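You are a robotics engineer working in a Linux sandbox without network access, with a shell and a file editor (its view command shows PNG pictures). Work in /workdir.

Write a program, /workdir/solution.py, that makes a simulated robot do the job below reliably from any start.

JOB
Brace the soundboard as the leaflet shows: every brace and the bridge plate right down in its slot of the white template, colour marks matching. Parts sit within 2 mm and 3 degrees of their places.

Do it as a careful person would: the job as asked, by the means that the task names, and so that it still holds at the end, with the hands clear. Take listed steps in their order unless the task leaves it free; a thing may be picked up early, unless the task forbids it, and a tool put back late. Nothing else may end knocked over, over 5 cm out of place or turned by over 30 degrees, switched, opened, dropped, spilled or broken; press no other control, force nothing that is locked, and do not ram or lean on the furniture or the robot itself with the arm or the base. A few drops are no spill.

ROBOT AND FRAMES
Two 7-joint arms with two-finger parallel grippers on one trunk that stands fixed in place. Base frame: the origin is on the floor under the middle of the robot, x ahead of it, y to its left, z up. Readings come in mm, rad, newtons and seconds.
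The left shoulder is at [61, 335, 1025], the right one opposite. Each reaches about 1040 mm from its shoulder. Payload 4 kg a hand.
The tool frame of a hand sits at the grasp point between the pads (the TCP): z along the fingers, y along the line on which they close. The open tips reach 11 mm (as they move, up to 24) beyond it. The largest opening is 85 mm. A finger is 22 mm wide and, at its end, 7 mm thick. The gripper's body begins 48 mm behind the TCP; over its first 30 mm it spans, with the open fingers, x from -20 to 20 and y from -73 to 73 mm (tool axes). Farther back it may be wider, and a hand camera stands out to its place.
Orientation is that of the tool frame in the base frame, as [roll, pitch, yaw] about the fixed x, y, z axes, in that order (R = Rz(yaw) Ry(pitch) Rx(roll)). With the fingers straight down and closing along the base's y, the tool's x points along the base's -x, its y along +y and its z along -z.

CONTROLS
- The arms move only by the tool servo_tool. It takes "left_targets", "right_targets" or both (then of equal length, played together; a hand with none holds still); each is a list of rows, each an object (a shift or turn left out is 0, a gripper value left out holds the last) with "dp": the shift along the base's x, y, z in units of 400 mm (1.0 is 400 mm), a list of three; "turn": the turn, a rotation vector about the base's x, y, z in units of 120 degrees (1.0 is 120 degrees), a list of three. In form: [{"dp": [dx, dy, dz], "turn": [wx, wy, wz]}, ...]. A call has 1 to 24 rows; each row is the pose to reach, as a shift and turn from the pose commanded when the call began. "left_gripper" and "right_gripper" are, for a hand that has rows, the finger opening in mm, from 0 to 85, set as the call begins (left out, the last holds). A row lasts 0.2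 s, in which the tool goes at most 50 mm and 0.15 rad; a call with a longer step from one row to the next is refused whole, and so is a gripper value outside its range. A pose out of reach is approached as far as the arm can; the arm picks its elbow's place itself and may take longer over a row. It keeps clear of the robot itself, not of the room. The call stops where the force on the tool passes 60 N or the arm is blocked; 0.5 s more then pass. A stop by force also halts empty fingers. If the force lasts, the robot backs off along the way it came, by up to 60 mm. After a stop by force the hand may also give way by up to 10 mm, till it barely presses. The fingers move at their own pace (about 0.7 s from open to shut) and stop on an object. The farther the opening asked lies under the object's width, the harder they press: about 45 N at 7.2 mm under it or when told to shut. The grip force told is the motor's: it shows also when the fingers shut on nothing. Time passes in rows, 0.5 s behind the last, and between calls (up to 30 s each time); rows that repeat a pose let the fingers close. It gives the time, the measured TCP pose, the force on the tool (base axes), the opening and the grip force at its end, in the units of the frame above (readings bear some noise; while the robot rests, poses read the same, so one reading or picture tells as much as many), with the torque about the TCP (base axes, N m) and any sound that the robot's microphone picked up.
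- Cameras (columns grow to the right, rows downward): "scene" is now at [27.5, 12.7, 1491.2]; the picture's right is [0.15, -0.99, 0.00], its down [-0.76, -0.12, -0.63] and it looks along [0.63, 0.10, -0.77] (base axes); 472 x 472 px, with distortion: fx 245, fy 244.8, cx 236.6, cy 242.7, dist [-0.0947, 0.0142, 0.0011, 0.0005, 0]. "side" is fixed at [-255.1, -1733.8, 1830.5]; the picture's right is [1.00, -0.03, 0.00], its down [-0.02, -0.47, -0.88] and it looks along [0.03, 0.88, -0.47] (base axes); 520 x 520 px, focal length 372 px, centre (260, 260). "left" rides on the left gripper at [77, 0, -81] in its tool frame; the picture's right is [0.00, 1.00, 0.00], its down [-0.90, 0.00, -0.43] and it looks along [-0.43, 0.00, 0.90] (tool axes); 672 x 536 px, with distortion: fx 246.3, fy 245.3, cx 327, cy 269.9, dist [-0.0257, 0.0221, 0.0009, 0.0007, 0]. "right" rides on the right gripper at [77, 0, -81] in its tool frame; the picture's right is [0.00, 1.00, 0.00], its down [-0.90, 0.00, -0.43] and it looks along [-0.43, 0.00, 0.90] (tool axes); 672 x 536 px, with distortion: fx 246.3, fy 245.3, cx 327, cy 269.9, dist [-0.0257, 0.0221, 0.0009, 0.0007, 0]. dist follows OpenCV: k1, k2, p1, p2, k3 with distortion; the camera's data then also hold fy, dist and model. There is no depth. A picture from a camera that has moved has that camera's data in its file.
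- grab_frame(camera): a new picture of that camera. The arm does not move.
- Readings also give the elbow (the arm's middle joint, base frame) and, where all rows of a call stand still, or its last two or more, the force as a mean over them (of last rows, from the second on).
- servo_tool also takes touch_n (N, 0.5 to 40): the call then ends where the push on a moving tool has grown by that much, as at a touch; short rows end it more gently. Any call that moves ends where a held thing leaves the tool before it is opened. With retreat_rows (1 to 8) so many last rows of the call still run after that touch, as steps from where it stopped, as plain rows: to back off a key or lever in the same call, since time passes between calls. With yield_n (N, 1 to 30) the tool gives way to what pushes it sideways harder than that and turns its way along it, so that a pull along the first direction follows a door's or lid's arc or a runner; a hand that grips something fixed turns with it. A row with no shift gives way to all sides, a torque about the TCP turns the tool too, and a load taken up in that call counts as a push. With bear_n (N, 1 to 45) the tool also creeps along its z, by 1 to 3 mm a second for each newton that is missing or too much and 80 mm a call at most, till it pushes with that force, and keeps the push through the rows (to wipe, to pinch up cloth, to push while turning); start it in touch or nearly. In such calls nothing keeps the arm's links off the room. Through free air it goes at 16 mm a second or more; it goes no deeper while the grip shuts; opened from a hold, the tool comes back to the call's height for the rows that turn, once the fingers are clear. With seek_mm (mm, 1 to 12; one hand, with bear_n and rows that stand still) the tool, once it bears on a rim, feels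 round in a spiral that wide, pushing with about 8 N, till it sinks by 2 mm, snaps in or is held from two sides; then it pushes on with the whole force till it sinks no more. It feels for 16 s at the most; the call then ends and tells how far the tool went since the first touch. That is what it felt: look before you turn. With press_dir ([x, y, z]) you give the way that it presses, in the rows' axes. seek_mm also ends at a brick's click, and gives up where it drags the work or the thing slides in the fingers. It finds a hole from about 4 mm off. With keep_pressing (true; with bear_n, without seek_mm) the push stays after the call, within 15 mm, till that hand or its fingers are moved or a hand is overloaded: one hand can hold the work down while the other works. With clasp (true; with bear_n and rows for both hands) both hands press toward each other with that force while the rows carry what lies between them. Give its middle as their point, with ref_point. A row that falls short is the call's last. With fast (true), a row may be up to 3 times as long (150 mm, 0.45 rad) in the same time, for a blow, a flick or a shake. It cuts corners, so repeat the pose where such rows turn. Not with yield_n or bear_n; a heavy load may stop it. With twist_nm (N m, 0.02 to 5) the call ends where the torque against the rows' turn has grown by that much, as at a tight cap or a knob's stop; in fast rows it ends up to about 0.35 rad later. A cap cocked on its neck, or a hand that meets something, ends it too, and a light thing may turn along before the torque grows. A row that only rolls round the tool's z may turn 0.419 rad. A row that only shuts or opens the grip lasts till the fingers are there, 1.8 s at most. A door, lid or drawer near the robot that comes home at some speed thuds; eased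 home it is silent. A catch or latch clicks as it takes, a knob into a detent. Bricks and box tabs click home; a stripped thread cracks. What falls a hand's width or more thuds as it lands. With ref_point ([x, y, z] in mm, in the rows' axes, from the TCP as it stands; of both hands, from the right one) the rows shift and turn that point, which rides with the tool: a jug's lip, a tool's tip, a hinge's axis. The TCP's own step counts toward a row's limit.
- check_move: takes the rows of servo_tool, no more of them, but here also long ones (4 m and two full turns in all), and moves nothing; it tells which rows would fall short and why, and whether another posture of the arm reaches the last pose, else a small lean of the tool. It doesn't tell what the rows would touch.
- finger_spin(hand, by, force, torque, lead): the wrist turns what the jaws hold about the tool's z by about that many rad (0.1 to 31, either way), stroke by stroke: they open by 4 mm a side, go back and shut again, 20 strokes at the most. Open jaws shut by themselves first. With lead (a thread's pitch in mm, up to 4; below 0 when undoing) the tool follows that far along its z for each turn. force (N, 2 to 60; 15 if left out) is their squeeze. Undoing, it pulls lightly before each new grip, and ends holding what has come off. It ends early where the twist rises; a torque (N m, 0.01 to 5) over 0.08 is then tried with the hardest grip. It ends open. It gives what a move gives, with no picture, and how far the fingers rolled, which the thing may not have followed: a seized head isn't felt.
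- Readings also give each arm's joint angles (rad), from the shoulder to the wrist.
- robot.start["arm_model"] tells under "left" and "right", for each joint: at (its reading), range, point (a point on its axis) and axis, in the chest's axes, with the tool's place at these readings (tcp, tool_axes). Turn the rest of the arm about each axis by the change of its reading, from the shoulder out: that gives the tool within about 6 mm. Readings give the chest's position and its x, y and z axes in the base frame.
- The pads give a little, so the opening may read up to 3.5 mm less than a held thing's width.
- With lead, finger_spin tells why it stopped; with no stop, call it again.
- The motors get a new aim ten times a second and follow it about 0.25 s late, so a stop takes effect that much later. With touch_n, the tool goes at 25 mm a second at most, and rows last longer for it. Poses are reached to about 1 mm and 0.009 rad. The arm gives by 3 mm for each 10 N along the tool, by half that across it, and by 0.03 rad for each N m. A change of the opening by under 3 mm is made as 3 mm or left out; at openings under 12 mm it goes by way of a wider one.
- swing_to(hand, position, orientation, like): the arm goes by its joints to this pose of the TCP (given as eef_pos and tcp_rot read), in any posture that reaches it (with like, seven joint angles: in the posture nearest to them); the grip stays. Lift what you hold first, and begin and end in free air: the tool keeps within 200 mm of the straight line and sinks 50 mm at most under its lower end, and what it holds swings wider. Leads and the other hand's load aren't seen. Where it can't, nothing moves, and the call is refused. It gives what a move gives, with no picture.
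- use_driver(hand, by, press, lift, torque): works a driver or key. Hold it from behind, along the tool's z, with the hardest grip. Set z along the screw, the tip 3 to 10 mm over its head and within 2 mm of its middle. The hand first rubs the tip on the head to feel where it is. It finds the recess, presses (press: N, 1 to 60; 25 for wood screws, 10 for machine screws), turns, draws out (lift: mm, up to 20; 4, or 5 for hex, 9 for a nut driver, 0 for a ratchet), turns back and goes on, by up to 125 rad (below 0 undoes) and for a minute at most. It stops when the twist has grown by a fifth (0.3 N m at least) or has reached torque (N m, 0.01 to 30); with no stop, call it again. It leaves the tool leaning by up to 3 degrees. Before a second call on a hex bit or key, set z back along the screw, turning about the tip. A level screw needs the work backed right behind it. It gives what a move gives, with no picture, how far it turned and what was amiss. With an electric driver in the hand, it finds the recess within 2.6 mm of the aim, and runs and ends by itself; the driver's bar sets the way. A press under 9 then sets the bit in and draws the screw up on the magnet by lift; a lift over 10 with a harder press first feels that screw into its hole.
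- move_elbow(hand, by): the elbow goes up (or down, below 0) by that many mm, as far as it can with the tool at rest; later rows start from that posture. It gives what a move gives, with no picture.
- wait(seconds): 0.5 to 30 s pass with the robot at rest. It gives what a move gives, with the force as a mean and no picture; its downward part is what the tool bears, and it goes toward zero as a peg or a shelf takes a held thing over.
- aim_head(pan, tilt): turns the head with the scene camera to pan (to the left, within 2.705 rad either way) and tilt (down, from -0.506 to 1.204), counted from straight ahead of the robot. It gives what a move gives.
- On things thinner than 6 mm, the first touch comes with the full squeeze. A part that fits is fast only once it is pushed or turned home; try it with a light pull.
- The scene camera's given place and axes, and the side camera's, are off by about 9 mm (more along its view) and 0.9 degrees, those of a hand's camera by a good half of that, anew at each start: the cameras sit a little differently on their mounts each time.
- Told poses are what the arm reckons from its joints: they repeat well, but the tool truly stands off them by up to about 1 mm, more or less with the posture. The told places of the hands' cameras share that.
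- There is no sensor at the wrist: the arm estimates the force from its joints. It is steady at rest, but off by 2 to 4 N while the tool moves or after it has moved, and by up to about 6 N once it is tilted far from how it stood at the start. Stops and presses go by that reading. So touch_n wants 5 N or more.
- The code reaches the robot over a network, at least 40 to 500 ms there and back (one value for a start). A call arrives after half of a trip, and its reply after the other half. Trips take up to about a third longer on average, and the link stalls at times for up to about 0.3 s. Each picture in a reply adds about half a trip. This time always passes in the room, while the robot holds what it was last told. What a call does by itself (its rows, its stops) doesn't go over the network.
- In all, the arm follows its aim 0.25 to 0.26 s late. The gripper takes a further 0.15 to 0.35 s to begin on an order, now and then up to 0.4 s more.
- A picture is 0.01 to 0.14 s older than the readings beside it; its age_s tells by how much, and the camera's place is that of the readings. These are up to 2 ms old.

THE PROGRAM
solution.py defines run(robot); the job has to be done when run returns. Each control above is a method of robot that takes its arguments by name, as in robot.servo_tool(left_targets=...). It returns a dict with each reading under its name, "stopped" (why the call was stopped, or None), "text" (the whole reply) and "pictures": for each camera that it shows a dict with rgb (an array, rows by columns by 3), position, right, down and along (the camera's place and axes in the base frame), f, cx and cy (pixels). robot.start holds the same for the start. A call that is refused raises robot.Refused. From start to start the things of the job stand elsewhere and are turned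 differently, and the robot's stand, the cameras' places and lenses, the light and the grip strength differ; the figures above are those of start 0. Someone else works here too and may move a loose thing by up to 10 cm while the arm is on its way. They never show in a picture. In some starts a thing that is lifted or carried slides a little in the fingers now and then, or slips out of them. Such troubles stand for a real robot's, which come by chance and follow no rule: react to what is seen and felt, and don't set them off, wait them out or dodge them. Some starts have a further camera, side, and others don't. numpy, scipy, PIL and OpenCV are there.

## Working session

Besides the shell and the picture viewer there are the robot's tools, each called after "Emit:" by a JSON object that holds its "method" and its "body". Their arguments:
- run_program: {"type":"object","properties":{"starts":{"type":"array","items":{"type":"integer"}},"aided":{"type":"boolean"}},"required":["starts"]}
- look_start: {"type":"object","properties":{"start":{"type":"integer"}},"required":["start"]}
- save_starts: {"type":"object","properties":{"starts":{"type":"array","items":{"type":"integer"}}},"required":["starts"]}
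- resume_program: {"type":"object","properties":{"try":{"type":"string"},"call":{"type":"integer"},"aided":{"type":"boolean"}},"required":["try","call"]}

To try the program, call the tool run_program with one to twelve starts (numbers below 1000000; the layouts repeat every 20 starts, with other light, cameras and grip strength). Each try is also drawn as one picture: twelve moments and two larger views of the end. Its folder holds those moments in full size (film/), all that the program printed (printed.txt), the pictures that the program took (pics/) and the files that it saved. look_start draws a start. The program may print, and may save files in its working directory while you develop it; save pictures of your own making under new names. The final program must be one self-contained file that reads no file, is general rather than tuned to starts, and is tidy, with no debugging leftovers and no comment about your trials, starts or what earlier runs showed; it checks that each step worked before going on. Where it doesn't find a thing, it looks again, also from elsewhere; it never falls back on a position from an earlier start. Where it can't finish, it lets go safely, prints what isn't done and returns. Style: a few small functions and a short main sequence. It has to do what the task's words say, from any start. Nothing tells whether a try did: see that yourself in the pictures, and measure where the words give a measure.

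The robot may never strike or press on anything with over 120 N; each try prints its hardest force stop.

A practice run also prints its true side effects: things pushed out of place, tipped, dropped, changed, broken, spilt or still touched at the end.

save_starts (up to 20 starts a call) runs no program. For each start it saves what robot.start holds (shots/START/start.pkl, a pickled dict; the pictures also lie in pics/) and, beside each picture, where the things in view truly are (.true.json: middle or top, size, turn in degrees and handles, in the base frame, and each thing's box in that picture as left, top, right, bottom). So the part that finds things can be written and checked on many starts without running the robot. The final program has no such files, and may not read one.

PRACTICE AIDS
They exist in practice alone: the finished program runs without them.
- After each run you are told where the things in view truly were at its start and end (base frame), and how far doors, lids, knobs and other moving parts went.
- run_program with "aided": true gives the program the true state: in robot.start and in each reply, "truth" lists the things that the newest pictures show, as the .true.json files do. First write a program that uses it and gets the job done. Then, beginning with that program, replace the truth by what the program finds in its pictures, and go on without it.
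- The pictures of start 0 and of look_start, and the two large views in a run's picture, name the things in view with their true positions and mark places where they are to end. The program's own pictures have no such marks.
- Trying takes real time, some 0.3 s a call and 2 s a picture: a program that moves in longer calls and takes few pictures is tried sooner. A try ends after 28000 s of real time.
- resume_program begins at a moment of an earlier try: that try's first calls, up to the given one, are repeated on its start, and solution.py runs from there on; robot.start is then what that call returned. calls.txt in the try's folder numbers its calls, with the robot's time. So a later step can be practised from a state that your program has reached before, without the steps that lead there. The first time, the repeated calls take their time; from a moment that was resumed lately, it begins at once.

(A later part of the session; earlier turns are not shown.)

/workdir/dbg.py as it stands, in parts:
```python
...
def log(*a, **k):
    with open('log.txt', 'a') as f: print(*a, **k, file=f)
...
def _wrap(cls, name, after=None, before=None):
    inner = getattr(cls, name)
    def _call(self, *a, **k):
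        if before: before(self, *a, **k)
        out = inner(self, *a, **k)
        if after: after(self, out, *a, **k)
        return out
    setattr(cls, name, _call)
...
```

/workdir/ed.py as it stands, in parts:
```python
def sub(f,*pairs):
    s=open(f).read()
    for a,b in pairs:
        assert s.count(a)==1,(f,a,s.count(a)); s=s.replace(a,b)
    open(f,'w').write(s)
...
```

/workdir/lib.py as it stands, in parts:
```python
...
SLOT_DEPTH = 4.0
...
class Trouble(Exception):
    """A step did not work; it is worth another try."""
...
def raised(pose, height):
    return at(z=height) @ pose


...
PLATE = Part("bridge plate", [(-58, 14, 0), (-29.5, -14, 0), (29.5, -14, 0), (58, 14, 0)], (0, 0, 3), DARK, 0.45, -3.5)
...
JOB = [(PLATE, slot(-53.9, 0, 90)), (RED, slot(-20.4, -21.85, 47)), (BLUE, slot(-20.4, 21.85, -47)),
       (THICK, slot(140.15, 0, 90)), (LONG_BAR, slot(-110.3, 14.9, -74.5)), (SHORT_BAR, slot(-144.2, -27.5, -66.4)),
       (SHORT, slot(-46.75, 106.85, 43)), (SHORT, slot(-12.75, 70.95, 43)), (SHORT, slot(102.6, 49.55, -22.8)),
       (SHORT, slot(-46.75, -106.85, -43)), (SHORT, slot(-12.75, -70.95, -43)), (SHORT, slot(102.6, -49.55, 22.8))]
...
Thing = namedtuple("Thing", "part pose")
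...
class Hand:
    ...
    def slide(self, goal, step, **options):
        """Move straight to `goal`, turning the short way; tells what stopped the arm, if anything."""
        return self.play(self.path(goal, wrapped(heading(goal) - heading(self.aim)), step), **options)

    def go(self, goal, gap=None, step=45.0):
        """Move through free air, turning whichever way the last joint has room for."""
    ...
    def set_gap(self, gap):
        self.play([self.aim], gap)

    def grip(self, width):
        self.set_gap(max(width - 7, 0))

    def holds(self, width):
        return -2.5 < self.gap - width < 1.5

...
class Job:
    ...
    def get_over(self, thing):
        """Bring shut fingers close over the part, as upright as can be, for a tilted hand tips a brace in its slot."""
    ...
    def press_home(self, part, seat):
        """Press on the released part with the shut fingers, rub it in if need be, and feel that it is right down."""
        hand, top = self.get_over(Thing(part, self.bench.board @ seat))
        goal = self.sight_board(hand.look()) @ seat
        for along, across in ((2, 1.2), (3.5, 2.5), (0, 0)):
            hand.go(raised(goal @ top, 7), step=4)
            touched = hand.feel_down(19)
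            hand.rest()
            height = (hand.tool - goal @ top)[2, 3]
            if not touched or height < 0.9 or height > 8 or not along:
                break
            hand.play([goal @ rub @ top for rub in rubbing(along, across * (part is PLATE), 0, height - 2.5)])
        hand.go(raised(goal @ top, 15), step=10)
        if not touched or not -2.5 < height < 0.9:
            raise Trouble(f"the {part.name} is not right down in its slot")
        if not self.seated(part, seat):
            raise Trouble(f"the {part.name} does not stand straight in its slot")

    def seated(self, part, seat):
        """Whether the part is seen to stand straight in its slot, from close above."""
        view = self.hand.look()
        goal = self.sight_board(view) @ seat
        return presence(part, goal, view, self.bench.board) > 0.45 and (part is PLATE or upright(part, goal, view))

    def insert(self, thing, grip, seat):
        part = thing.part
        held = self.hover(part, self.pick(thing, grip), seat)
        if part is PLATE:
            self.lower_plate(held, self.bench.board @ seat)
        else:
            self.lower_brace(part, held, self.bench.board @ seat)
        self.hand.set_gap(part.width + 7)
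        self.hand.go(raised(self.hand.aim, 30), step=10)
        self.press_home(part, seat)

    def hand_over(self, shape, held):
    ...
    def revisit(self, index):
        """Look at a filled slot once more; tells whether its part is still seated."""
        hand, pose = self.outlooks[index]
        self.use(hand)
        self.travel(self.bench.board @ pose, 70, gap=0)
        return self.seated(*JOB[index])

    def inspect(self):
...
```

```bash
cd /workdir && cat src/20_vision.py src/30_detect.py src/40_hand.py src/50_setup.py
```

```text
# ---------------------------------------------------------------- seeing

class View:
    """One picture of a hand camera, with the camera's and the hand's pose."""

    def __init__(self, picture, gains, mount, tool, gap):
        self.rgb = np.float32(picture["rgb"] * gains)
        axes = np.column_stack([picture["right"], picture["down"], picture["along"]])
        self.told = rigid(Rotation.from_matrix(axes), tool[:3, 3]) @ at(0, -34.3, -106.4)
        self.camera = self.told @ mount
        self.focal = np.array([picture["f"], picture.get("fy", picture["f"])])
        self.centre = np.array([picture["cx"], picture["cy"]])
        self.lens = picture.get("dist", np.zeros(5))
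        self.tool, self.gap = tool, gap

    def pixels(self, points):
        local = (points - self.camera[:3, 3]) @ self.camera[:3, :3]
        depth = np.maximum(local[..., 2], 0.3 * np.linalg.norm(local, axis=-1))
        x, y = local[..., 0] / depth, local[..., 1] / depth
        k1, k2, p1, p2, k3 = self.lens
        r2 = x * x + y * y
        radial = 1 + r2 * (k1 + r2 * (k2 + r2 * k3))
        bent = [x * radial + 2 * p1 * x * y + p2 * (r2 + 2 * x * x),
                y * radial + 2 * p2 * x * y + p1 * (r2 + 2 * y * y)]
        return np.stack(bent, axis=-1) * self.focal + self.centre

    def shows(self, pixels):
        """Whether these pixels lie inside the picture and off the gripper."""
        offset = pixels - self.pixels(moved(self.tool, (11, 0, FINGER_TIP)))
        aside, below = np.abs(offset[..., 0]), offset[..., 1]
        gripper = (below > -5) & (aside < 1.15 * self.gap + 45 + 1.2 * below)
        between = (aside < 0.8 * self.gap) & (below < max(182 - self.gap, 150))
        inside = ((pixels > 5) & (pixels < np.array(self.rgb.shape[1::-1]) - 6)).all(axis=-1)
        return inside & (between | ~gripper)

    def colours(self, pixels):
        if not pixels.size:
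            return np.zeros(pixels.shape[:2] + (3,))
        return cv2.remap(self.rgb, pixels.astype(np.float32), None, cv2.INTER_CUBIC, borderMode=cv2.BORDER_REPLICATE)

    def from_above(self, middle, half, scale):
        """The level plane through `middle` as an image (x to the right, y down), its points and what of it is seen."""
        steps = np.arange(-int(half * scale), int(half * scale) + 1) / scale
        points = np.stack(np.meshgrid(steps, steps, [0.0]), axis=-1)[:, :, 0] + middle
        pixels = self.pixels(points)
        return self.colours(pixels), points, self.shows(pixels)

    def find_edges(self, thing, pose, reach):
        """Match the thing's edge points in sight with the picture's edges, up to `reach` pixels away."""
        samples = thing.edges(moved(inverse(pose), self.camera[:3, 3]))
        samples = samples[self.shows(self.pixels(moved(pose, samples[:, 0])))]
        points, tangents, outward, tints = samples.transpose(1, 0, 2)
        pixels = self.pixels(moved(pose, points))
        along = unit(self.pixels(moved(pose, points + 0.1 * tangents)) - pixels)
        normals = along[:, ::-1] * (1, -1)
        normals *= np.sign(((self.pixels(moved(pose, points + 0.1 * outward)) - pixels) * normals).sum(1))[:, None]
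        steps = np.arange(-int(4 * reach) - 8, int(4 * reach) + 9) / 4
        line = pixels[:, None] + normals[:, None] * steps[:, None]
        profile = sum(self.colours(line + side * along[:, None]) for side in (-1, 0, 1)) / 3
        slope = -4 * ndimage.gaussian_filter1d(np.einsum("nsc,nc->ns", profile, tints), 3, axis=1, order=1)
        peaks = (slope >= np.roll(slope, 1, 1)) & (slope > np.roll(slope, -1, 1)) & (np.abs(steps) <= reach)
        best = (peaks * slope * np.exp(-0.7 * (steps / reach) ** 2)).argmax(axis=1).clip(1, len(steps) - 2)
        rows = np.arange(len(best))
        before, top, after = (slope[rows, best + k] for k in (-1, 0, 1))
        offsets = steps[best] + 0.125 * (before - after) / np.minimum(before - 2 * top + after, -1e-6)
        trust = np.clip((top - 2) / 10, 0, 1) * peaks[rows, best]
        return Edges(self, points, pixels + normals * np.where(trust > 0, offsets, 0)[:, None], normals, trust,
                     np.abs(tangents[:, 0]) < 0.8, (tints != GREEN).any(axis=1))


Edges = namedtuple("Edges", "view points pixels normals trust across outline")
Fit = namedtuple("Fit", "pose share exactness")


def fit(thing, pose, views, spread, reaches=(6, 4, 3, 2, 2)):
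    """The pose at which the thing's edges best meet the pictures', the share of them that do, and how exactly.

    `spread` tells how far the given pose may be off: along and about the thing's own axes. The seventh unknown
    is the number of pixels by which blur makes the outline look larger. The share is the lesser of those for the
    edges along and across the thing.
    """
    def misses(seven):
        trial = pose @ nudge(seven)
        return np.concatenate([((one.view.pixels(moved(trial, one.points)) - one.pixels) * one.normals).sum(1)
                               + seven[6] * one.outline for one in found])

    seven, spread = np.zeros(7), np.r_[spread, 0.5]
    tiny = np.diag([1e-3] * 3 + [1e-5] * 3 + [1e-3])
    for reach in reaches:
        found = [view.find_edges(thing, pose @ nudge(seven), reach) for view in views]
        trust = np.concatenate([one.trust for one in found])
        for _ in range(4):
            miss = misses(seven)
            slopes = np.column_stack([(misses(seven + step) - miss) / step.sum() for step in tiny])
            weights = trust / (1 + (miss / (0.25 * reach)) ** 2) / (0.35 * reach) ** 2
            stiffness = slopes.T @ (slopes * weights[:, None]) + np.diag(spread ** -2)
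            seven = seven - np.linalg.solve(stiffness, slopes.T @ (weights * miss) + seven / spread ** 2)
    seven[6] = np.clip(seven[6], -0.5, 0.5)
    met, across = (np.abs(misses(seven)) < 1.2) & (trust > 0.15), np.concatenate([one.across for one in found])
    share = min(met[group].sum() / max(group.sum(), 5) for group in (across, ~across))
    return Fit(pose @ nudge(seven), share, trust @ np.exp(-1.4 * misses(seven) ** 2) / max(len(trust), 1))


def search_board(view, height):
    """Where the board looks to be in this picture, or None."""
    scale, half, best = 0.3, 68, (0.55, None)
    image, points, seen = view.from_above(np.r_[view.tool[:2, 3], height], 600, scale)
    image = cv2.GaussianBlur(image.min(axis=2), (0, 0), 1.0)
    image[~seen] = image[seen].mean()
    for yaw in np.radians(np.arange(0, 360, 3)):
        match = cv2.matchTemplate(image, TEMPLATE.drawing(yaw, scale, half), cv2.TM_CCOEFF_NORMED)
        _, score, _, (column, row) = cv2.minMaxLoc(match)
        if score > best[0]:
            best = score, at(*points[row + half, column + half], yaw)
    return best[1]


def see_board(view, guess, clear=0.48):
    """The board's pose as this picture shows it, or None. The share `clear` of its edges has to show."""
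    pose, share, _ = fit(TEMPLATE, guess, [view], (8, 8, 8, 0.02, 0.02, 0.04), (8, 5, 3, 2, 2))
    if share < clear and (guess := search_board(view, guess[2, 3])) is not None:
        pose, share, _ = fit(TEMPLATE, guess, [view], (15, 15, 30, 0.02, 0.02, 0.06), (8, 8, 6, 5, 3, 2, 2))
    return pose if share >= clear else None


def white_balance(view, board):
    """The gains for red, green and blue under which the template shows in a neutral white."""
    points, _, outward, _ = TEMPLATE.samples.transpose(1, 0, 2)
    pixels = view.pixels(moved(board, points - 3 * outward))
    return 210 / np.median(view.colours(pixels[None, view.shows(pixels)])[0], axis=0)


def solve_mount(views, boards, touching):
    """The camera's true place on the hand, and the board's pose. In the last view the fingers may touch the board."""
    def misses(twelve):
        mount, board, rows = nudge(twelve[:6]), boards[0] @ nudge(twelve[6:]), []
        for view, seen in zip(views, boards):
            patch = moved(inverse(seen), view.camera[:3, 3]) * (1, 1, 0) + [(70, 70, 0), (70, -70, 0), (-90, 0, 0)]
            seen = view.told @ mount @ inverse(view.camera) @ seen
            rows += [moved(seen, patch) - moved(board, patch)]
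        felt = moved(inverse(seen) @ view.tool, (0, 0, FINGER_TIP))[2]
        return np.r_[np.ravel(rows), 10 * felt * touching, 150 * board[2, :2], 0.03 * twelve[:3], 10 * twelve[3:6]]

    twelve = least_squares(misses, np.zeros(12), x_scale=[1, 1, 1, 0.005, 0.005, 0.005] * 2).x
    if misses(twelve).std() > 0.8:
        raise Trouble("the views of the board disagree")
    return nudge(twelve[:6]), boards[0] @ nudge(twelve[6:])


# ---------------------------------------------------------------- finding loose parts

def disc(diameter):
    return cv2.getStructuringElement(cv2.MORPH_ELLIPSE, (int(diameter * MAP_SCALE) | 1,) * 2)


def likeness(view, middle, bench):
    """Maps of the level plane through `middle`: how much it looks like a brace and like the plate, where it shows."""
    def behind(corners, convex=False):
        eye = view.camera[:3, 3]
        shadow = eye + (corners - eye) * (middle[2] - eye[2]) / (corners[:, 2:] - eye[2])
        shadow = np.int32(np.round((shadow - points[0, 0])[:, :2] * MAP_SCALE))
        return cv2.fillPoly(np.zeros(seen.shape, np.uint8), [cv2.convexHull(shadow) if convex else shadow], 1) > 0

    def outline(corners, level):
        return behind(moved(bench.board, np.c_[corners, np.full(len(corners), level)]))

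    image, points, seen = view.from_above(middle, 400, MAP_SCALE)
    red, green, blue = cv2.GaussianBlur(image.clip(1), (0, 0), 0.5).transpose(2, 0, 1)
    warmth = np.log((red + 10) / (blue + 10))
    wood = (cv2.morphologyEx(warmth, cv2.MORPH_TOPHAT, disc(32)) - 0.08) / 0.15 * (red > 1.15 * blue)
    board, base = outline(TEMPLATE.widened(-1.5), 0), TEMPLATE.widened(BASE_MARGIN + 1.5)
    windows = seen & np.any([outline(window, 0) for window in TEMPLATE.outlines[1:]], axis=0)
    wood[board] = (warmth[board] - np.median(warmth[windows]) - 0.08) / 0.1 if windows.any() else 0
    brown = np.uint8((red > 1.22 * green) & (red > 1.2 * blue) & (green < 135))
    brown = cv2.morphologyEx(brown, cv2.MORPH_CLOSE, disc(9))
    wood[cv2.dilate(cv2.erode(brown, disc(18)), disc(24)) > 0] = 0
    wood[(red + green < 1.18 * blue) & (blue > 90)] = 1
    hidden = ~board & (outline(base, BASE_HEIGHT - BOARD_HEIGHT) | outline(base, -BOARD_HEIGHT))
    for part, pose in bench.placed():
        hidden |= ndimage.binary_dilation(behind(moved(pose, part.corners), True))
    return np.ma.array([cv2.morphologyEx(wood.clip(0, 1), cv2.MORPH_OPEN, disc(5)), brown], mask=[hidden | ~seen] * 2)


def strips(likely, middle, length, width):
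    """Poses of the strips of about this size that stand out in a map; what is hidden counts half inside a strip."""
    def total(image, long, wide):
        return cv2.blur(image, (int(long * MAP_SCALE) | 1, int(wide * MAP_SCALE) | 1)) * long * wide

    half, found, poses = len(likely) // 2, [], []
    maps = np.float32([likely.filled(0.5), likely.filled(0)])
    for yaw in np.arange(0, np.pi, 9 / length):
        turn = cv2.getRotationMatrix2D((half, half), np.degrees(yaw), 1)
        inside, around = (cv2.warpAffine(image, turn, likely.shape) for image in maps)
        ends = (total(around, length + 22, width) - total(around, length + 6, width)) / (16 * width)
        sides = (total(around, length, width + 30) - total(around, length, width + 14)) / (16 * length)
        score = total(inside, length, width) / (length * width) - 0.7 * ends - 0.7 * sides
        for row, column in np.argwhere((score > 0.57) & (score == cv2.dilate(score, np.ones((9, 9))))):
            shift = np.array([column - half, row - half]) / MAP_SCALE
            found.append((score[row, column], at(*middle, yaw) @ at(*shift)))
    for _, pose in sorted(found, key=lambda one: -one[0]):
        if not any(close(pose, other, 20, 4) for other in poses):
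            poses.append(pose)
    return poses


def right_way_round(part, pose, views):
    """Whether the colour mark, or the plate's long side, is where this pose has it."""
    def colour(*spots):
        points = moved(pose, [(x, y + part.stripe, part.height) for x, y in spots])
        view = min(views, key=lambda one: (not one.shows(one.pixels(points)).all(),
                                           np.linalg.norm(one.camera[:3, 3] - points[0])))
        return view.colours(view.pixels(points)[None])[0].mean(axis=0)

    if part is PLATE:
        inside, outside = colour((-43, 8), (-39, 6), (39, 6), (43, 8)), colour((-43, -8), (-47, -6), (47, -6), (43, -8))
        return (inside - outside) @ DARK > 0
    mark = colour((-88, 0), (-82, 0), (-76, 0))
    return part.mark is None or mark[part.mark] > 1.45 * mark[1]


def guesses(views, middle, bench, kinds, fallen):
    """Shapes and poses that the colours suggest: as laid out, or also as `fallen` parts may lie."""
    for level in (0, 14, 28) if fallen else (0,):
        centre = np.r_[middle[:2], bench.table + level + 8]
        wood, brown = np.ma.array([likeness(view, centre, bench) for view in views]).mean(axis=0)
        if level == 0 and PLATE in kinds:
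            for rough in strips(brown, centre, TRAY.length, TRAY.width):
                yield PLATE, raised(rough, TRAY_HEIGHT - 8)
        for part in kinds:
            sides = () if part is PLATE or not fallen else (1,) if part.mark is None else (1, -1)
            shapes = [part] + [part.lying(side) for side in sides]
            likely, length = (brown, 0.8 * part.length) if part is PLATE else (wood, part.length)
            for rough in strips(likely, centre, length, part.width):
                pose = bench.settled(part, rough)
                if abs(pose[2, 3] - bench.table - level) < 12:
                    yield from product(shapes, [pose])


def spot(views, middle, bench, kinds, fallen):
    """Parts of these kinds, not known so far, that the views agree on; the longest and clearest first."""
    def judge(part, guess):
        pose, share, exactness = fit(part, guess, views, bench.freedom(part, guess), (9, 6, 4, 3, 2, 2)[not fallen:])
        good = min(share, (share + exactness) / 2) > bench.clearness(part, guess) and right_way_round(part, pose, views)
        pose = pose @ at(roll=-pose[2, 1] if abs(pose[2, 1]) < LEAST_ROLL else 0)
        return good * (share + exactness + part.length / 600 + (part.mark is not None)), Thing(part, pose)

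    found, things = [], []
    for part, rough in guesses(views, middle, bench, kinds, fallen):
        whole = np.any([view.shows(view.pixels(moved(rough, part.corners))) for view in views], axis=0).all()
        if whole and abs(rough[1, 3] - bench.board[1, 3]) < 560:
            found += [judge(part, rough), judge(part, rough @ at(yaw=np.pi))]
    braces = [thing for thing in bench.placed() if thing.part is not PLATE]
    for score, thing in sorted(found, key=lambda one: -one[0]):
        if score > 0 and not any(overlap(thing, other) for other in things + braces):
            rivals = [other for other in bench.loose if overlap(thing, other)]
            if all(other.part.kind is not thing.part.kind and judge(*other)[0] < score for other in rivals):
                things.append(thing)
    return things


def upright(part, pose, view):
    """Whether the white template shows close beside a brace's top, on both sides."""
    for side in (1, -1):
        pixels = view.pixels(moved(pose, [(x, side * (part.width / 2 + 2), part.height) for x in range(-14, 15, 2)]))
        red, _, blue = view.colours(pixels[None, view.shows(pixels)])[0].sum(axis=0)
        if red > 1.25 * blue:
            return False
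    return True


def presence(part, pose, view, board):
    """How much the colours on top look like the part's, from 0 to 1."""
    likely = likeness(view, moved(pose, (0, 0, part.height)), Bench(board))[int(part is PLATE)]
    steps = np.outer(np.linspace(-0.3, 0.3, 31) * part.length, pose[:2, 0])
    columns, rows = np.int32(np.round(steps * MAP_SCALE)).T + len(likely) // 2
    return float(np.ma.filled(likely[rows, columns].mean(), 0))


# ---------------------------------------------------------------- moving

class Hand:
    """One arm with its gripper and camera. `tool` is the pose as read, `aim` the pose as commanded."""

    def __init__(self, robot, name):
        self.robot, self.name = robot, name
        self.side = 1 if name == "left" else -1
        self.shoulder = np.array([61.0, 335.0 * self.side, 1025.0])
        self.mount, self.gains = np.eye(4), np.ones(3)
        self.read(robot.start)
        self.aim = self.tool

    def read(self, reply):
        self.tool = rigid(Rotation.from_euler("xyz", reply[self.name + "_tcp_rot"]), reply[self.name + "_eef_pos"])
        self.gap, self.squeeze = reply[self.name + "_finger_gap"], reply[self.name + "_grasp_force"]
        self.joints = list(reply[self.name + "_joint angles"])

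    def call(self, control, **arguments):
        try:
            reply = getattr(self.robot, control)(**arguments)
        except self.robot.Refused as refusal:
            raise Trouble(f"{control} was refused: {refusal}") from None
        self.read(reply)
        return reply

    def stretch(self, pose):
        """The distance from shoulder to wrist, and its bearing."""
        line = moved(pose, (0, 0, -WRIST)) - self.shoulder
        return np.linalg.norm(line), np.arctan2(line[1], line[0])

    def twist(self, pose):
        """About what the last joint reads at this pose."""
        return wrapped(np.pi - self.side * (heading(pose) - self.stretch(pose)[1]))

    def reaches(self, pose):
        length = self.stretch(pose)[0]
        return NEAREST < length < REACH and (length < REACH - 60 or abs(self.twist(pose)) < 2.95)

    def play(self, poses, gap=None, **options):
        """Go through these poses, one a row; tells what stopped the arm, if anything."""
        if gap is not None:
            options[self.name + "_gripper"] = float(gap)
        for first in range(0, len(poses), 20):
            batch = poses[first:first + 20]
            rows = [{"dp": ((pose - self.aim)[:3, 3] / 400).tolist(),
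                     "turn": (turn_between(self.aim, pose) / np.radians(120)).tolist()} for pose in batch]
            reply = self.call("servo_tool", **{self.name + "_targets": rows}, **options)
            self.aim = self.tool if reply["stopped"] or "out of reach" in reply["text"] else batch[-1]
            if reply["stopped"] or not close(batch[-1], self.tool, 8, 0.05):
                return reply["stopped"] or "it fell short"
        return None

    def path(self, goal, turn, step):
        """Poses along a line to `goal`, turning by `turn` about the vertical; it bends where it leaves the reach."""
        start, poses = self.aim, []
        shift, tilt = (goal - start)[:3, 3], turn_between(start, at(yaw=-turn) @ goal)
        swing = 2 * WRIST * (abs(turn) * np.linalg.norm(start[:2, 2]) + np.linalg.norm(tilt))
        count = int(max((np.linalg.norm(shift) + swing) / step, (abs(turn) + np.linalg.norm(tilt)) / 0.14)) + 1
        for part in np.arange(1, count + 1) / count:
            pose = rigid(Rotation.from_rotvec(UP * turn * part) * Rotation.from_rotvec(tilt * part)
                         * Rotation.from_matrix(start[:3, :3]), start[:3, 3] + shift * part)
            length, bearing = self.stretch(pose)
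            excess = max(length - max(REACH, self.stretch(start)[0], self.stretch(goal)[0]), 0)
            poses.append(at(-excess * np.cos(bearing), -excess * np.sin(bearing)) @ pose)
        return poses

    def slide(self, goal, step, **options):
        """Move straight to `goal`, turning the short way; tells what stopped the arm, if anything."""
        return self.play(self.path(goal, wrapped(heading(goal) - heading(self.aim)), step), **options)

    def go(self, goal, gap=None, step=45.0):
        """Move through free air, turning whichever way the last joint has room for."""
        turn = wrapped(heading(goal) - heading(self.aim))
        now = self.joints[6] + wrapped(self.twist(self.aim) - self.joints[6])
        then = now - self.side * (turn - wrapped(self.stretch(goal)[1] - self.stretch(self.aim)[1]))
        if abs(then) > np.pi + 0.1 and not close(self.aim, goal, 60, 0.3):
            turn += self.side * np.sign(then) * 2 * np.pi
        stop = self.play(self.path(goal, turn, step), gap)
        if stop:
            raise Trouble(f"the {self.name} arm stopped: {stop}")

    def travel(self, goal, height, gap=None, front=np.inf):
        """Go up to `height`, across and down; what lies beyond x = `front` is left and entered straight."""
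        start, end = (raised(pose, max(height - pose[2, 3], 0)) for pose in (self.aim, goal))
        inner = [at(min(front - pose[0, 3], 0)) @ pose for pose in (start, end)]
        for pose in [start] + inner + [end, goal]:
            if not close(pose, self.aim, 0.1, 0.001):
                self.go(pose, gap if pose is not start else None)

    def feel_down(self, depth, force=6.0):
        """Sink until the hand or its load touches something; tells whether it did."""
        return self.slide(raised(self.aim, -depth), max(depth / 19, 1.5), touch_n=force)

    def set_gap(self, gap):
        self.play([self.aim], gap)

    def grip(self, width):
        self.set_gap(max(width - 7, 0))

    def holds(self, width):
        return -2.5 < self.gap - width < 1.5

    def rest(self):
        self.call("wait", seconds=0.5)

    def look(self):
        self.rest()
        picture = self.robot.grab_frame(camera=self.name)["pictures"][self.name]
        return View(picture, self.gains, self.mount, self.tool, self.gap)

    def vantage(self, point, height, yaw):
        """A pose that has `point` under the camera; it leans as far as it takes to be in reach."""
        bearing = np.arctan2(*(point - self.shoulder)[1::-1])
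        poses = [at(*point, bearing, -lean) @ at(yaw=yaw + turn - bearing) @ at(x=50, z=height) @ DOWN
                 for lean in sorted(np.arange(-5, 9) / 10, key=abs) for turn in (0, 0.35, -0.35)]
        return next(filter(self.reaches, poses), poses[-1])

    def let_go(self):
        """Set down whatever the hand holds, and lift the hand off the work."""
        self.rest()
        if self.squeeze > 1.5 and self.gap > 2:
            self.feel_down(max(self.tool[2, 3] - TABLE_HEIGHT - FINGER_TIP, 1))
            self.set_gap(self.gap + 12)
        self.slide(raised(self.aim, 40), 20)
        self.aim = self.tool

    def awkward(self):
        """Whether the arm has left its usual posture."""
        return self.joints[1] < 0.1 or abs(self.joints[2]) > 1.3 or self.joints[5] < 0

    def park(self):
        """Wait high up beside the work, with the elbow up."""
        goal = at(400, 560 * self.side, 1010, np.pi / 2 * self.side) @ DOWN
        with suppress(Trouble):
            self.travel(goal, 930)
        if not close(self.tool, goal, 10, 0.1) or self.awkward():
            position, angles = goal[:3, 3].tolist(), Rotation.from_matrix(goal[:3, :3]).as_euler("xyz").tolist()
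            self.call("swing_to", hand=self.name, position=position, orientation=angles, like=PARK_JOINTS)
            self.aim = goal


# ---------------------------------------------------------------- getting ready

def find_board(hand):
    """Look over the table in front of the robot until the board shows."""
    for x, y in ((430, 40), (530, 40), (450, -150), (450, 200), (330, 40)):
        hand.travel(hand.vantage(np.array([x, y, TABLE_HEIGHT]), 290, 0.3 * hand.side), 1030, gap=0)
        board = see_board(hand.look(), at(x, y, TABLE_HEIGHT + BOARD_HEIGHT))
        if board is not None:
            return at(*board[:2, 3], TABLE_HEIGHT + BOARD_HEIGHT, heading(board))
    raise Trouble("the soundboard was not found")


def calibrate(hand, board):
    """Learn how the camera sits on the hand by seeing the board from all round and touching it."""
    views, boards = [], []
    for x, y, yaw in ((-130, -40, 0.6), (-130, 0, 4.8), (0, -90, 3.4), (110, 0, 2.0)):
        hand.travel(hand.vantage(moved(board, (x * hand.side, y, 0)), 165, yaw * hand.side), board[2, 3] + 165, gap=0)
        view = hand.look()
        seen = see_board(view, board, 0.88)
        if seen is not None:
            views, boards = views + [view], boards + [seen]
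    if len(views) < 3:
        raise Trouble("the board was not seen from enough sides")
    hand.gains = hand.gains * white_balance(views[0], boards[0])
    hand.mount, board = solve_mount(views, boards, False)
    hand.go(at(*moved(board, (-22, 0, FINGER_TIP + 20)), heading(board) + np.pi * (hand.side > 0)) @ DOWN)
    touched, view = hand.feel_down(42), hand.look()
    hand.go(raised(hand.aim, 60))
    seen = see_board(view, board)
    if not touched or seen is None:
        raise Trouble("the template was not felt")
    hand.mount, board = solve_mount(views + [view], boards + [seen], True)
    return at(*board[:3, 3], heading(board))
```

```bash
cd /workdir && cat mk.sh sab_lean.py; cat v/ends.py; cat v/sum.py; ls runs | tail -5
```

```text
#!/bin/sh
cd /workdir; cat src/*.py > lib.py; cat src/*.py $1 dbg.py > solution.py; python -c "import solution"


import random as _random, os as _os
_R = _random.Random(_os.urandom(8))
_SAB = {False: 2, True: 1}
_check = Job.seated
def _check2(self, part, seat):
    late = len(self.bench.filled) == 12
    if _SAB[late] > 0 and part is not PLATE and part.mark is None and _R.random() < (0.4 if part is SHORT else 0.25):
        _SAB[late] -= 1; hand = self.hand; back = hand.aim; side = _R.choice((-1, 1)); push = _R.uniform(3, 7)
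        y = (self.bench.board @ seat)[:3, 1] * side
        start = at(*-y * (11 + part.width / 2)) @ back
        hand.go(start); hand.slide(raised(start, -18.5 - 10 * late), 6)
        hand.slide(at(*y * (4 + push)) @ hand.aim, 3, touch_n=10); hand.slide(raised(hand.aim, 18), 6); hand.go(back)
        log("LEAN", part.name, round(push, 1))
    return _check(self, part, seat)
Job.seated = _check2
import sys,glob,os,cv2,numpy as np
rows=[]
for d in sorted(glob.glob(f'/workdir/runs/{int(sys.argv[1]):03d}_*')):
    f=sorted([f for f in glob.glob(d+'/pics/*.png') if not os.path.basename(f).startswith('000')],key=lambda f:int(os.path.basename(f).split('_')[0]))[-12:]
    r=np.hstack([cv2.imread(x)[180:310,270:386] for x in f]); cv2.putText(r,d[-3:],(3,14),0,.5,(255,0,0),2); rows.append(r)
cv2.imwrite('/workdir/v/a.png',np.vstack(rows))
import sys,glob,re
for d in sorted(glob.glob(f'/workdir/runs/{int(sys.argv[1]):03d}_*{sys.argv[2] if len(sys.argv)>2 else ""}')):
    print('==',d[-12:]); out=[]
    for l in open(d+'/log.txt'):
        l=l.strip()
        if l.startswith('survey'): m=re.match(r'survey (\w)\w+ \[.*?\] (.*)',l); out.append('S'+m[1]+re.sub(r"[' ]|\[\(|\)\]",'',m[2]))
        elif 'TROUBLE' in l: out.append(' '.join(re.findall(r'see (\S+)',l))+' !!'+l.split('TROUBLE ')[1][:70]+'\n  ')
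        elif ' grip ' in l: m=re.match(r'(\w+ \w)\w* \w* ?(left|right) grip (\S+) z (\S+)',l); out.append(f'G({m[1]} {m[2][0]} z{m[4][:3]})')
        elif l.startswith('press'): out.append('P'+l.split()[1][0]+l.split()[-1].replace('-0','0'))
        elif l.startswith('LEAN'): out.append(l.split()[0])
        elif l.startswith('down'): out.append('d'+l.replace('[',' ').split()[3])
        elif 'felt' in l: out.append('f'+l.split()[-1]+';')
        elif l.startswith('inspect'): out.append('I'+l.split()[1])
        elif l.startswith(('laid','drag','over')): out.append(l.split()[0].upper())
    print('  ',' '.join(out))
038_start243
038_start247
038_start253
038_start255
038_start258
```

```bash
cd /workdir && cat src/*.py > solution.py && cp solution.py old/clean_0840.py && cat dbg.py && cat ed.py && cat sab.py
```

```text
# ---- practice wrapper
import pickle as _pickle, sys as _sys, traceback as _tb
np.set_printoptions(precision=2, suppress=True, linewidth=200)
_LOG = []
def _six(p): return np.r_[p[:3, 3], 1000 * Rotation.from_matrix(p[:3, :3]).as_rotvec()]
_look = Hand.look
def _look2(self):
    self.read(self.robot.wait(seconds=0.5))
    pic = self.robot.grab_frame(camera=self.name)
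    truth = pic.get("truth"); pic = pic["pictures"][self.name]
    f = _sys._getframe(1); tags = []
    while f and len(tags) < 4:
        if not f.f_code.co_name.startswith("_"): tags.append(f.f_code.co_name)
        f = f.f_back
    _LOG.append(dict(hand=self.name, pic={k: v for k, v in pic.items() if k != "rgb"}, mount=self.mount, gains=self.gains, tool=self.tool,
                     gap=self.gap, tags=tags, truth=truth, notes={}, call=len(_CALLS)))
    v = View(pic, self.gains, self.mount, self.tool, self.gap); v.index = len(_LOG) - 1
    return v
Hand.look = _look2
def note(**k): _LOG[-1]["notes"].update(k)
def log(*a, **k):
    with open('log.txt', 'a') as f: print(*a, **k, file=f)
def _caller(n=2):
    f = _sys._getframe(n)
    while f.f_code.co_name.startswith("_"): f = f.f_back
    return f
_fit, _spot, _presence = fit, spot, presence
def _fit2(thing, pose, views, *a):
    out = _fit(thing, pose, views, *a); f = _caller(); name = f.f_code.co_name
    if name == "locate" and isinstance(a[-1], tuple) and a[-1] == (2,): log(" last %.2f" % out.share, end="")
    elif name in ("locate", "pick", "hover", "seated"):
        note(part=thing.name, frame=thing.frame, pose=out.pose, share=out.share); hand = f.f_locals.get("hand")
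        if name == "locate": log("  see %.2f" % out.share, _six(inverse(pose) @ out.pose), end="")
        if name == "pick": log("\n ", thing.name, hand.name, "grip %.2f z %.1f gap %.1f F %.0f" % (out.share, pose[2, 3], hand.gap, hand.squeeze), _six(inverse(pose) @ out.pose)[[0, 1, 5]])
        if name == "seated":
            E = views[0].find_edges(thing, out.pose, 1.5)
            log("  seat off %.2f sides %.2f" % (offset(thing, out.pose, pose), min((E.trust[~E.across & (s * E.points[:, 1] > 0)] > .15).mean() for s in (1, -1))), thing.name, end=" ")
        if name == "hover": log("  held %.2f" % out.share, _six(inverse(pose) @ out.pose))
    return out
def _spot2(views, middle, bench, kinds, fallen):
    things = _spot(views, middle, bench, kinds, fallen)
    note(things=[(t.part.name, t.part.frame, t.pose) for t in things], middle=middle, board=bench.board, filled=list(bench.filled), trays=[t.pose for t in bench.trays], loose=[(t.part.name, t.part.frame, t.pose) for t in bench.loose], kinds=[k.name for k in kinds])
    log("survey", _LOG[-1]["hand"], middle, [(t.part.name[:7] + "~" * (t.part is not t.part.kind), *t.pose[:3, 3].round().astype(int).tolist()) for t in things] if fallen else len(things))
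    return things
_PRES = []
def _presence2(*a):
    _PRES.append(float(_presence(*a))); log("  pres %.2f" % _PRES[-1]); return _PRES[-1]
_upright = upright
def _upright2(part, pose, view):
    out = _upright(part, pose, view); note(part=part.name, frame=part.frame, pose=pose)
    if not out: log("LEANS", part.name)
    return out
fit, spot, presence, upright = _fit2, _spot2, _presence2, _upright2
def _wrap(cls, name, after=None, before=None):
    inner = getattr(cls, name)
    def _call(self, *a, **k):
        if before: before(self, *a, **k)
        out = inner(self, *a, **k)
        if after: after(self, out, *a, **k)
        return out
    setattr(cls, name, _call)
def _rested(hand, out):
    f = _caller(); v = f.f_locals
    if f.f_code.co_name == "lower_brace": log("   down", _six(inverse(v["goal"]) @ hand.tool @ inverse(v["held"])))
    if f.f_code.co_name == "lower_plate": log("   plate", _six(inverse(v["goal"]) @ hand.tool @ inverse(v["held"])))
    if f.f_code.co_name == "press_home": log("  felt %.2f" % (hand.tool - v["goal"] @ v["top"])[2, 3])
_wrap(Hand, "rest", _rested)
_wrap(Hand, "let_go", before=lambda hand: log("TROUBLE", _sys.exc_info()[1]))
_wrap(Job, "sight_board", lambda job, board, view: _LOG[view.index]["notes"].update(board=board))
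_wrap(Job, "inspect", lambda job, out: (log("inspect", out, np.array(_PRES[-12:])), _PRES.clear()))
_wrap(Job, "get_over", lambda job, out, thing: log("  press", out[0].name, "tilt %.0f" % np.degrees(np.arcsin(out[1][2, 0]))))
_wrap(Job, "lay_out", lambda job, out, thing: log("  laid out"))
_wrap(Job, "drag", before=lambda job, thing, goal, *a: log("  drag", _six(inverse(thing.pose) @ goal)))
_wrap(Job, "hand_over", lambda job, out, *a: log("  over"))
_run = run
class _Proxy:
    def __init__(self, robot): self._robot, self.start, self.Refused, self.n = robot, robot.start, robot.Refused, 0
    def __getattr__(self, name):
        def call(**k):
            r = getattr(self._robot, name)(**k); self.n += 1
            f = _sys._getframe(1); tags = []
            while f and len(tags) < 6:
                if not f.f_code.co_name.startswith("_"): tags.append(f.f_code.co_name)
                f = f.f_back
            _CALLS.append(dict(n=self.n, name=name, args=k, tags=tags, reply={a: b for a, b in r.items() if a != "pictures"}))
            return r
        return call
_CALLS = []
def run(robot):
    try: _run(_Proxy(robot))
    except Exception: _tb.print_exc(file=_sys.stdout)
    finally: _pickle.dump(_LOG, open("views.pkl", "wb")); _pickle.dump(_CALLS, open("calls.pkl", "wb"))
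def sub(f,*pairs):
    s=open(f).read()
    for a,b in pairs:
        assert s.count(a)==1,(f,a,s.count(a)); s=s.replace(a,b)
    open(f,'w').write(s)
def between(f,a,b,new):
    s=open(f).read(); i=s.index(a); j=s.index(b,i) if b else len(s); open(f,'w').write(s[:i]+new+s[j:])
G,V,D,H,S,J=['/workdir/src/'+n+'.py' for n in ('10_geometry','20_vision','30_detect','40_hand','50_setup','60_job')]


import random as _random, os as _os
_R = _random.Random(_os.urandom(8))
_SAB = dict(p=0.33, left=5, lying=0.4)
_hover = Job.hover
def _hover2(self, part, held, seat):
    if _SAB["left"] > 0 and _R.random() < _SAB["p"]:
        _SAB["left"] -= 1
        hand, width = self.hand, self.hand.gap
        goal = raised(self.bench.board @ seat @ held, SLOT_DEPTH + 20)
        share = _R.uniform(0.0, 1.0)
        turn = wrapped(heading(goal) - heading(hand.aim))
        mid = at(*(hand.aim[:2, 3] + share * (goal - hand.aim)[:2, 3]), goal[2, 3], turn * share) @ at(*-hand.aim[:3, 3]) @ hand.aim
        front = self.bench.board[0, 3] + 175 - max(part.length / 2, 100)
        mid[0, 3] = min(mid[0, 3], front)
        self.travel(mid, held[2, 3] + 20, radius=part.length / 2)
        if _R.random() < _SAB["lying"] and width < 20:
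            hand.slide(raised(hand.aim, 10) @ at(roll=_R.choice((-.7, .7))), 45)
            hand.set_gap(width + 14); hand.slide(raised(mid, 25), 45)
        else:
            d = unit((goal - mid)[:3, 3] * (1, 1, 0)) * _R.uniform(10, 35)
            back = at(*-3 * d) @ mid; back[0, 3] = min(back[0, 3], front)
            hand.go(back)
            hand.play([at(*k * d) @ back for k in range(1, 6)], width + 8)
        hand.set_gap(max(width - 4, 0))
        raise Trouble("SABOTAGE")
    return _hover(self, part, held, seat)
Job.hover = _hover2
```

```bash
cd /workdir && python - <<'EOF'
from ed import *
sub(J,
('''        """Press on the released part with the shut fingers, rub it in if need be, and feel that it is right down."""
''','''        """Press on the part with the shut fingers and rub it in if need be; tells whether it is felt and seen home."""
'''),
('''        if not touched or not -2.5 < height < 0.9:
            raise Trouble(f"the {part.name} is not right down in its slot")
        if not self.seated(part, seat):
            raise Trouble(f"the {part.name} does not stand straight in its slot")
''','''        return touched and -2.5 < height < 0.9 and self.seated(part, seat)

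    def straighten(self, part, seat):
        """Close the fingers around a brace that leans in its slot or sits on the rim; tells whether it is then home."""
        if part is PLATE:
            return False
        hand, _ = self.get_over(Thing(part, self.bench.board @ seat))
        start, upright = hand.aim, False
        hand.set_gap(part.width + 18)
        if not hand.slide(raised(start, SLOT_DEPTH + 1.5 - part.height - 15), 3, touch_n=10):
            hand.grip(part.width)
            upright = hand.holds(part.width)
            hand.set_gap(part.width + 7)
        hand.go(start, step=10)
        return upright and self.press_home(part, seat)

    def secure(self, part, seat):
        if not self.press_home(part, seat) and not self.straighten(part, seat):
            raise Trouble(f"the {part.name} is not right down in its slot")
'''.replace("upright","held")),
('''        self.hand.go(raised(self.hand.aim, 30), step=10)
        self.press_home(part, seat)
''','''        self.hand.go(raised(self.hand.aim, 30), step=10)
        self.secure(part, seat)
'''),
('''                    self.press_home(part, seat)
                    return index''','''                    self.secure(part, seat)
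                    return index'''),
('''        """Look at a filled slot once more; tells whether its part is still seated."""''','''        """Look at a filled slot once more; tells whether its part is still seated, or could be straightened."""'''),
('''        return self.seated(*JOB[index])
''','''        return self.seated(*JOB[index]) or self.straighten(*JOB[index])
'''))
sub('/workdir/dbg.py',('_run = run\n','_wrap(Job, "straighten", lambda job, out, *a: log("STRAIGHT", out))\n_run = run\n'))
sub('/workdir/v/sum.py',("        elif l.startswith('LEAN')","        elif l.startswith('STRAIGHT'): out.append('ST'+l.split()[1][0])\n        elif l.startswith('LEAN')"))
EOF
./mk.sh sab_lean.py; awk 'length>120' lib.py
```

```text
(no output)
```

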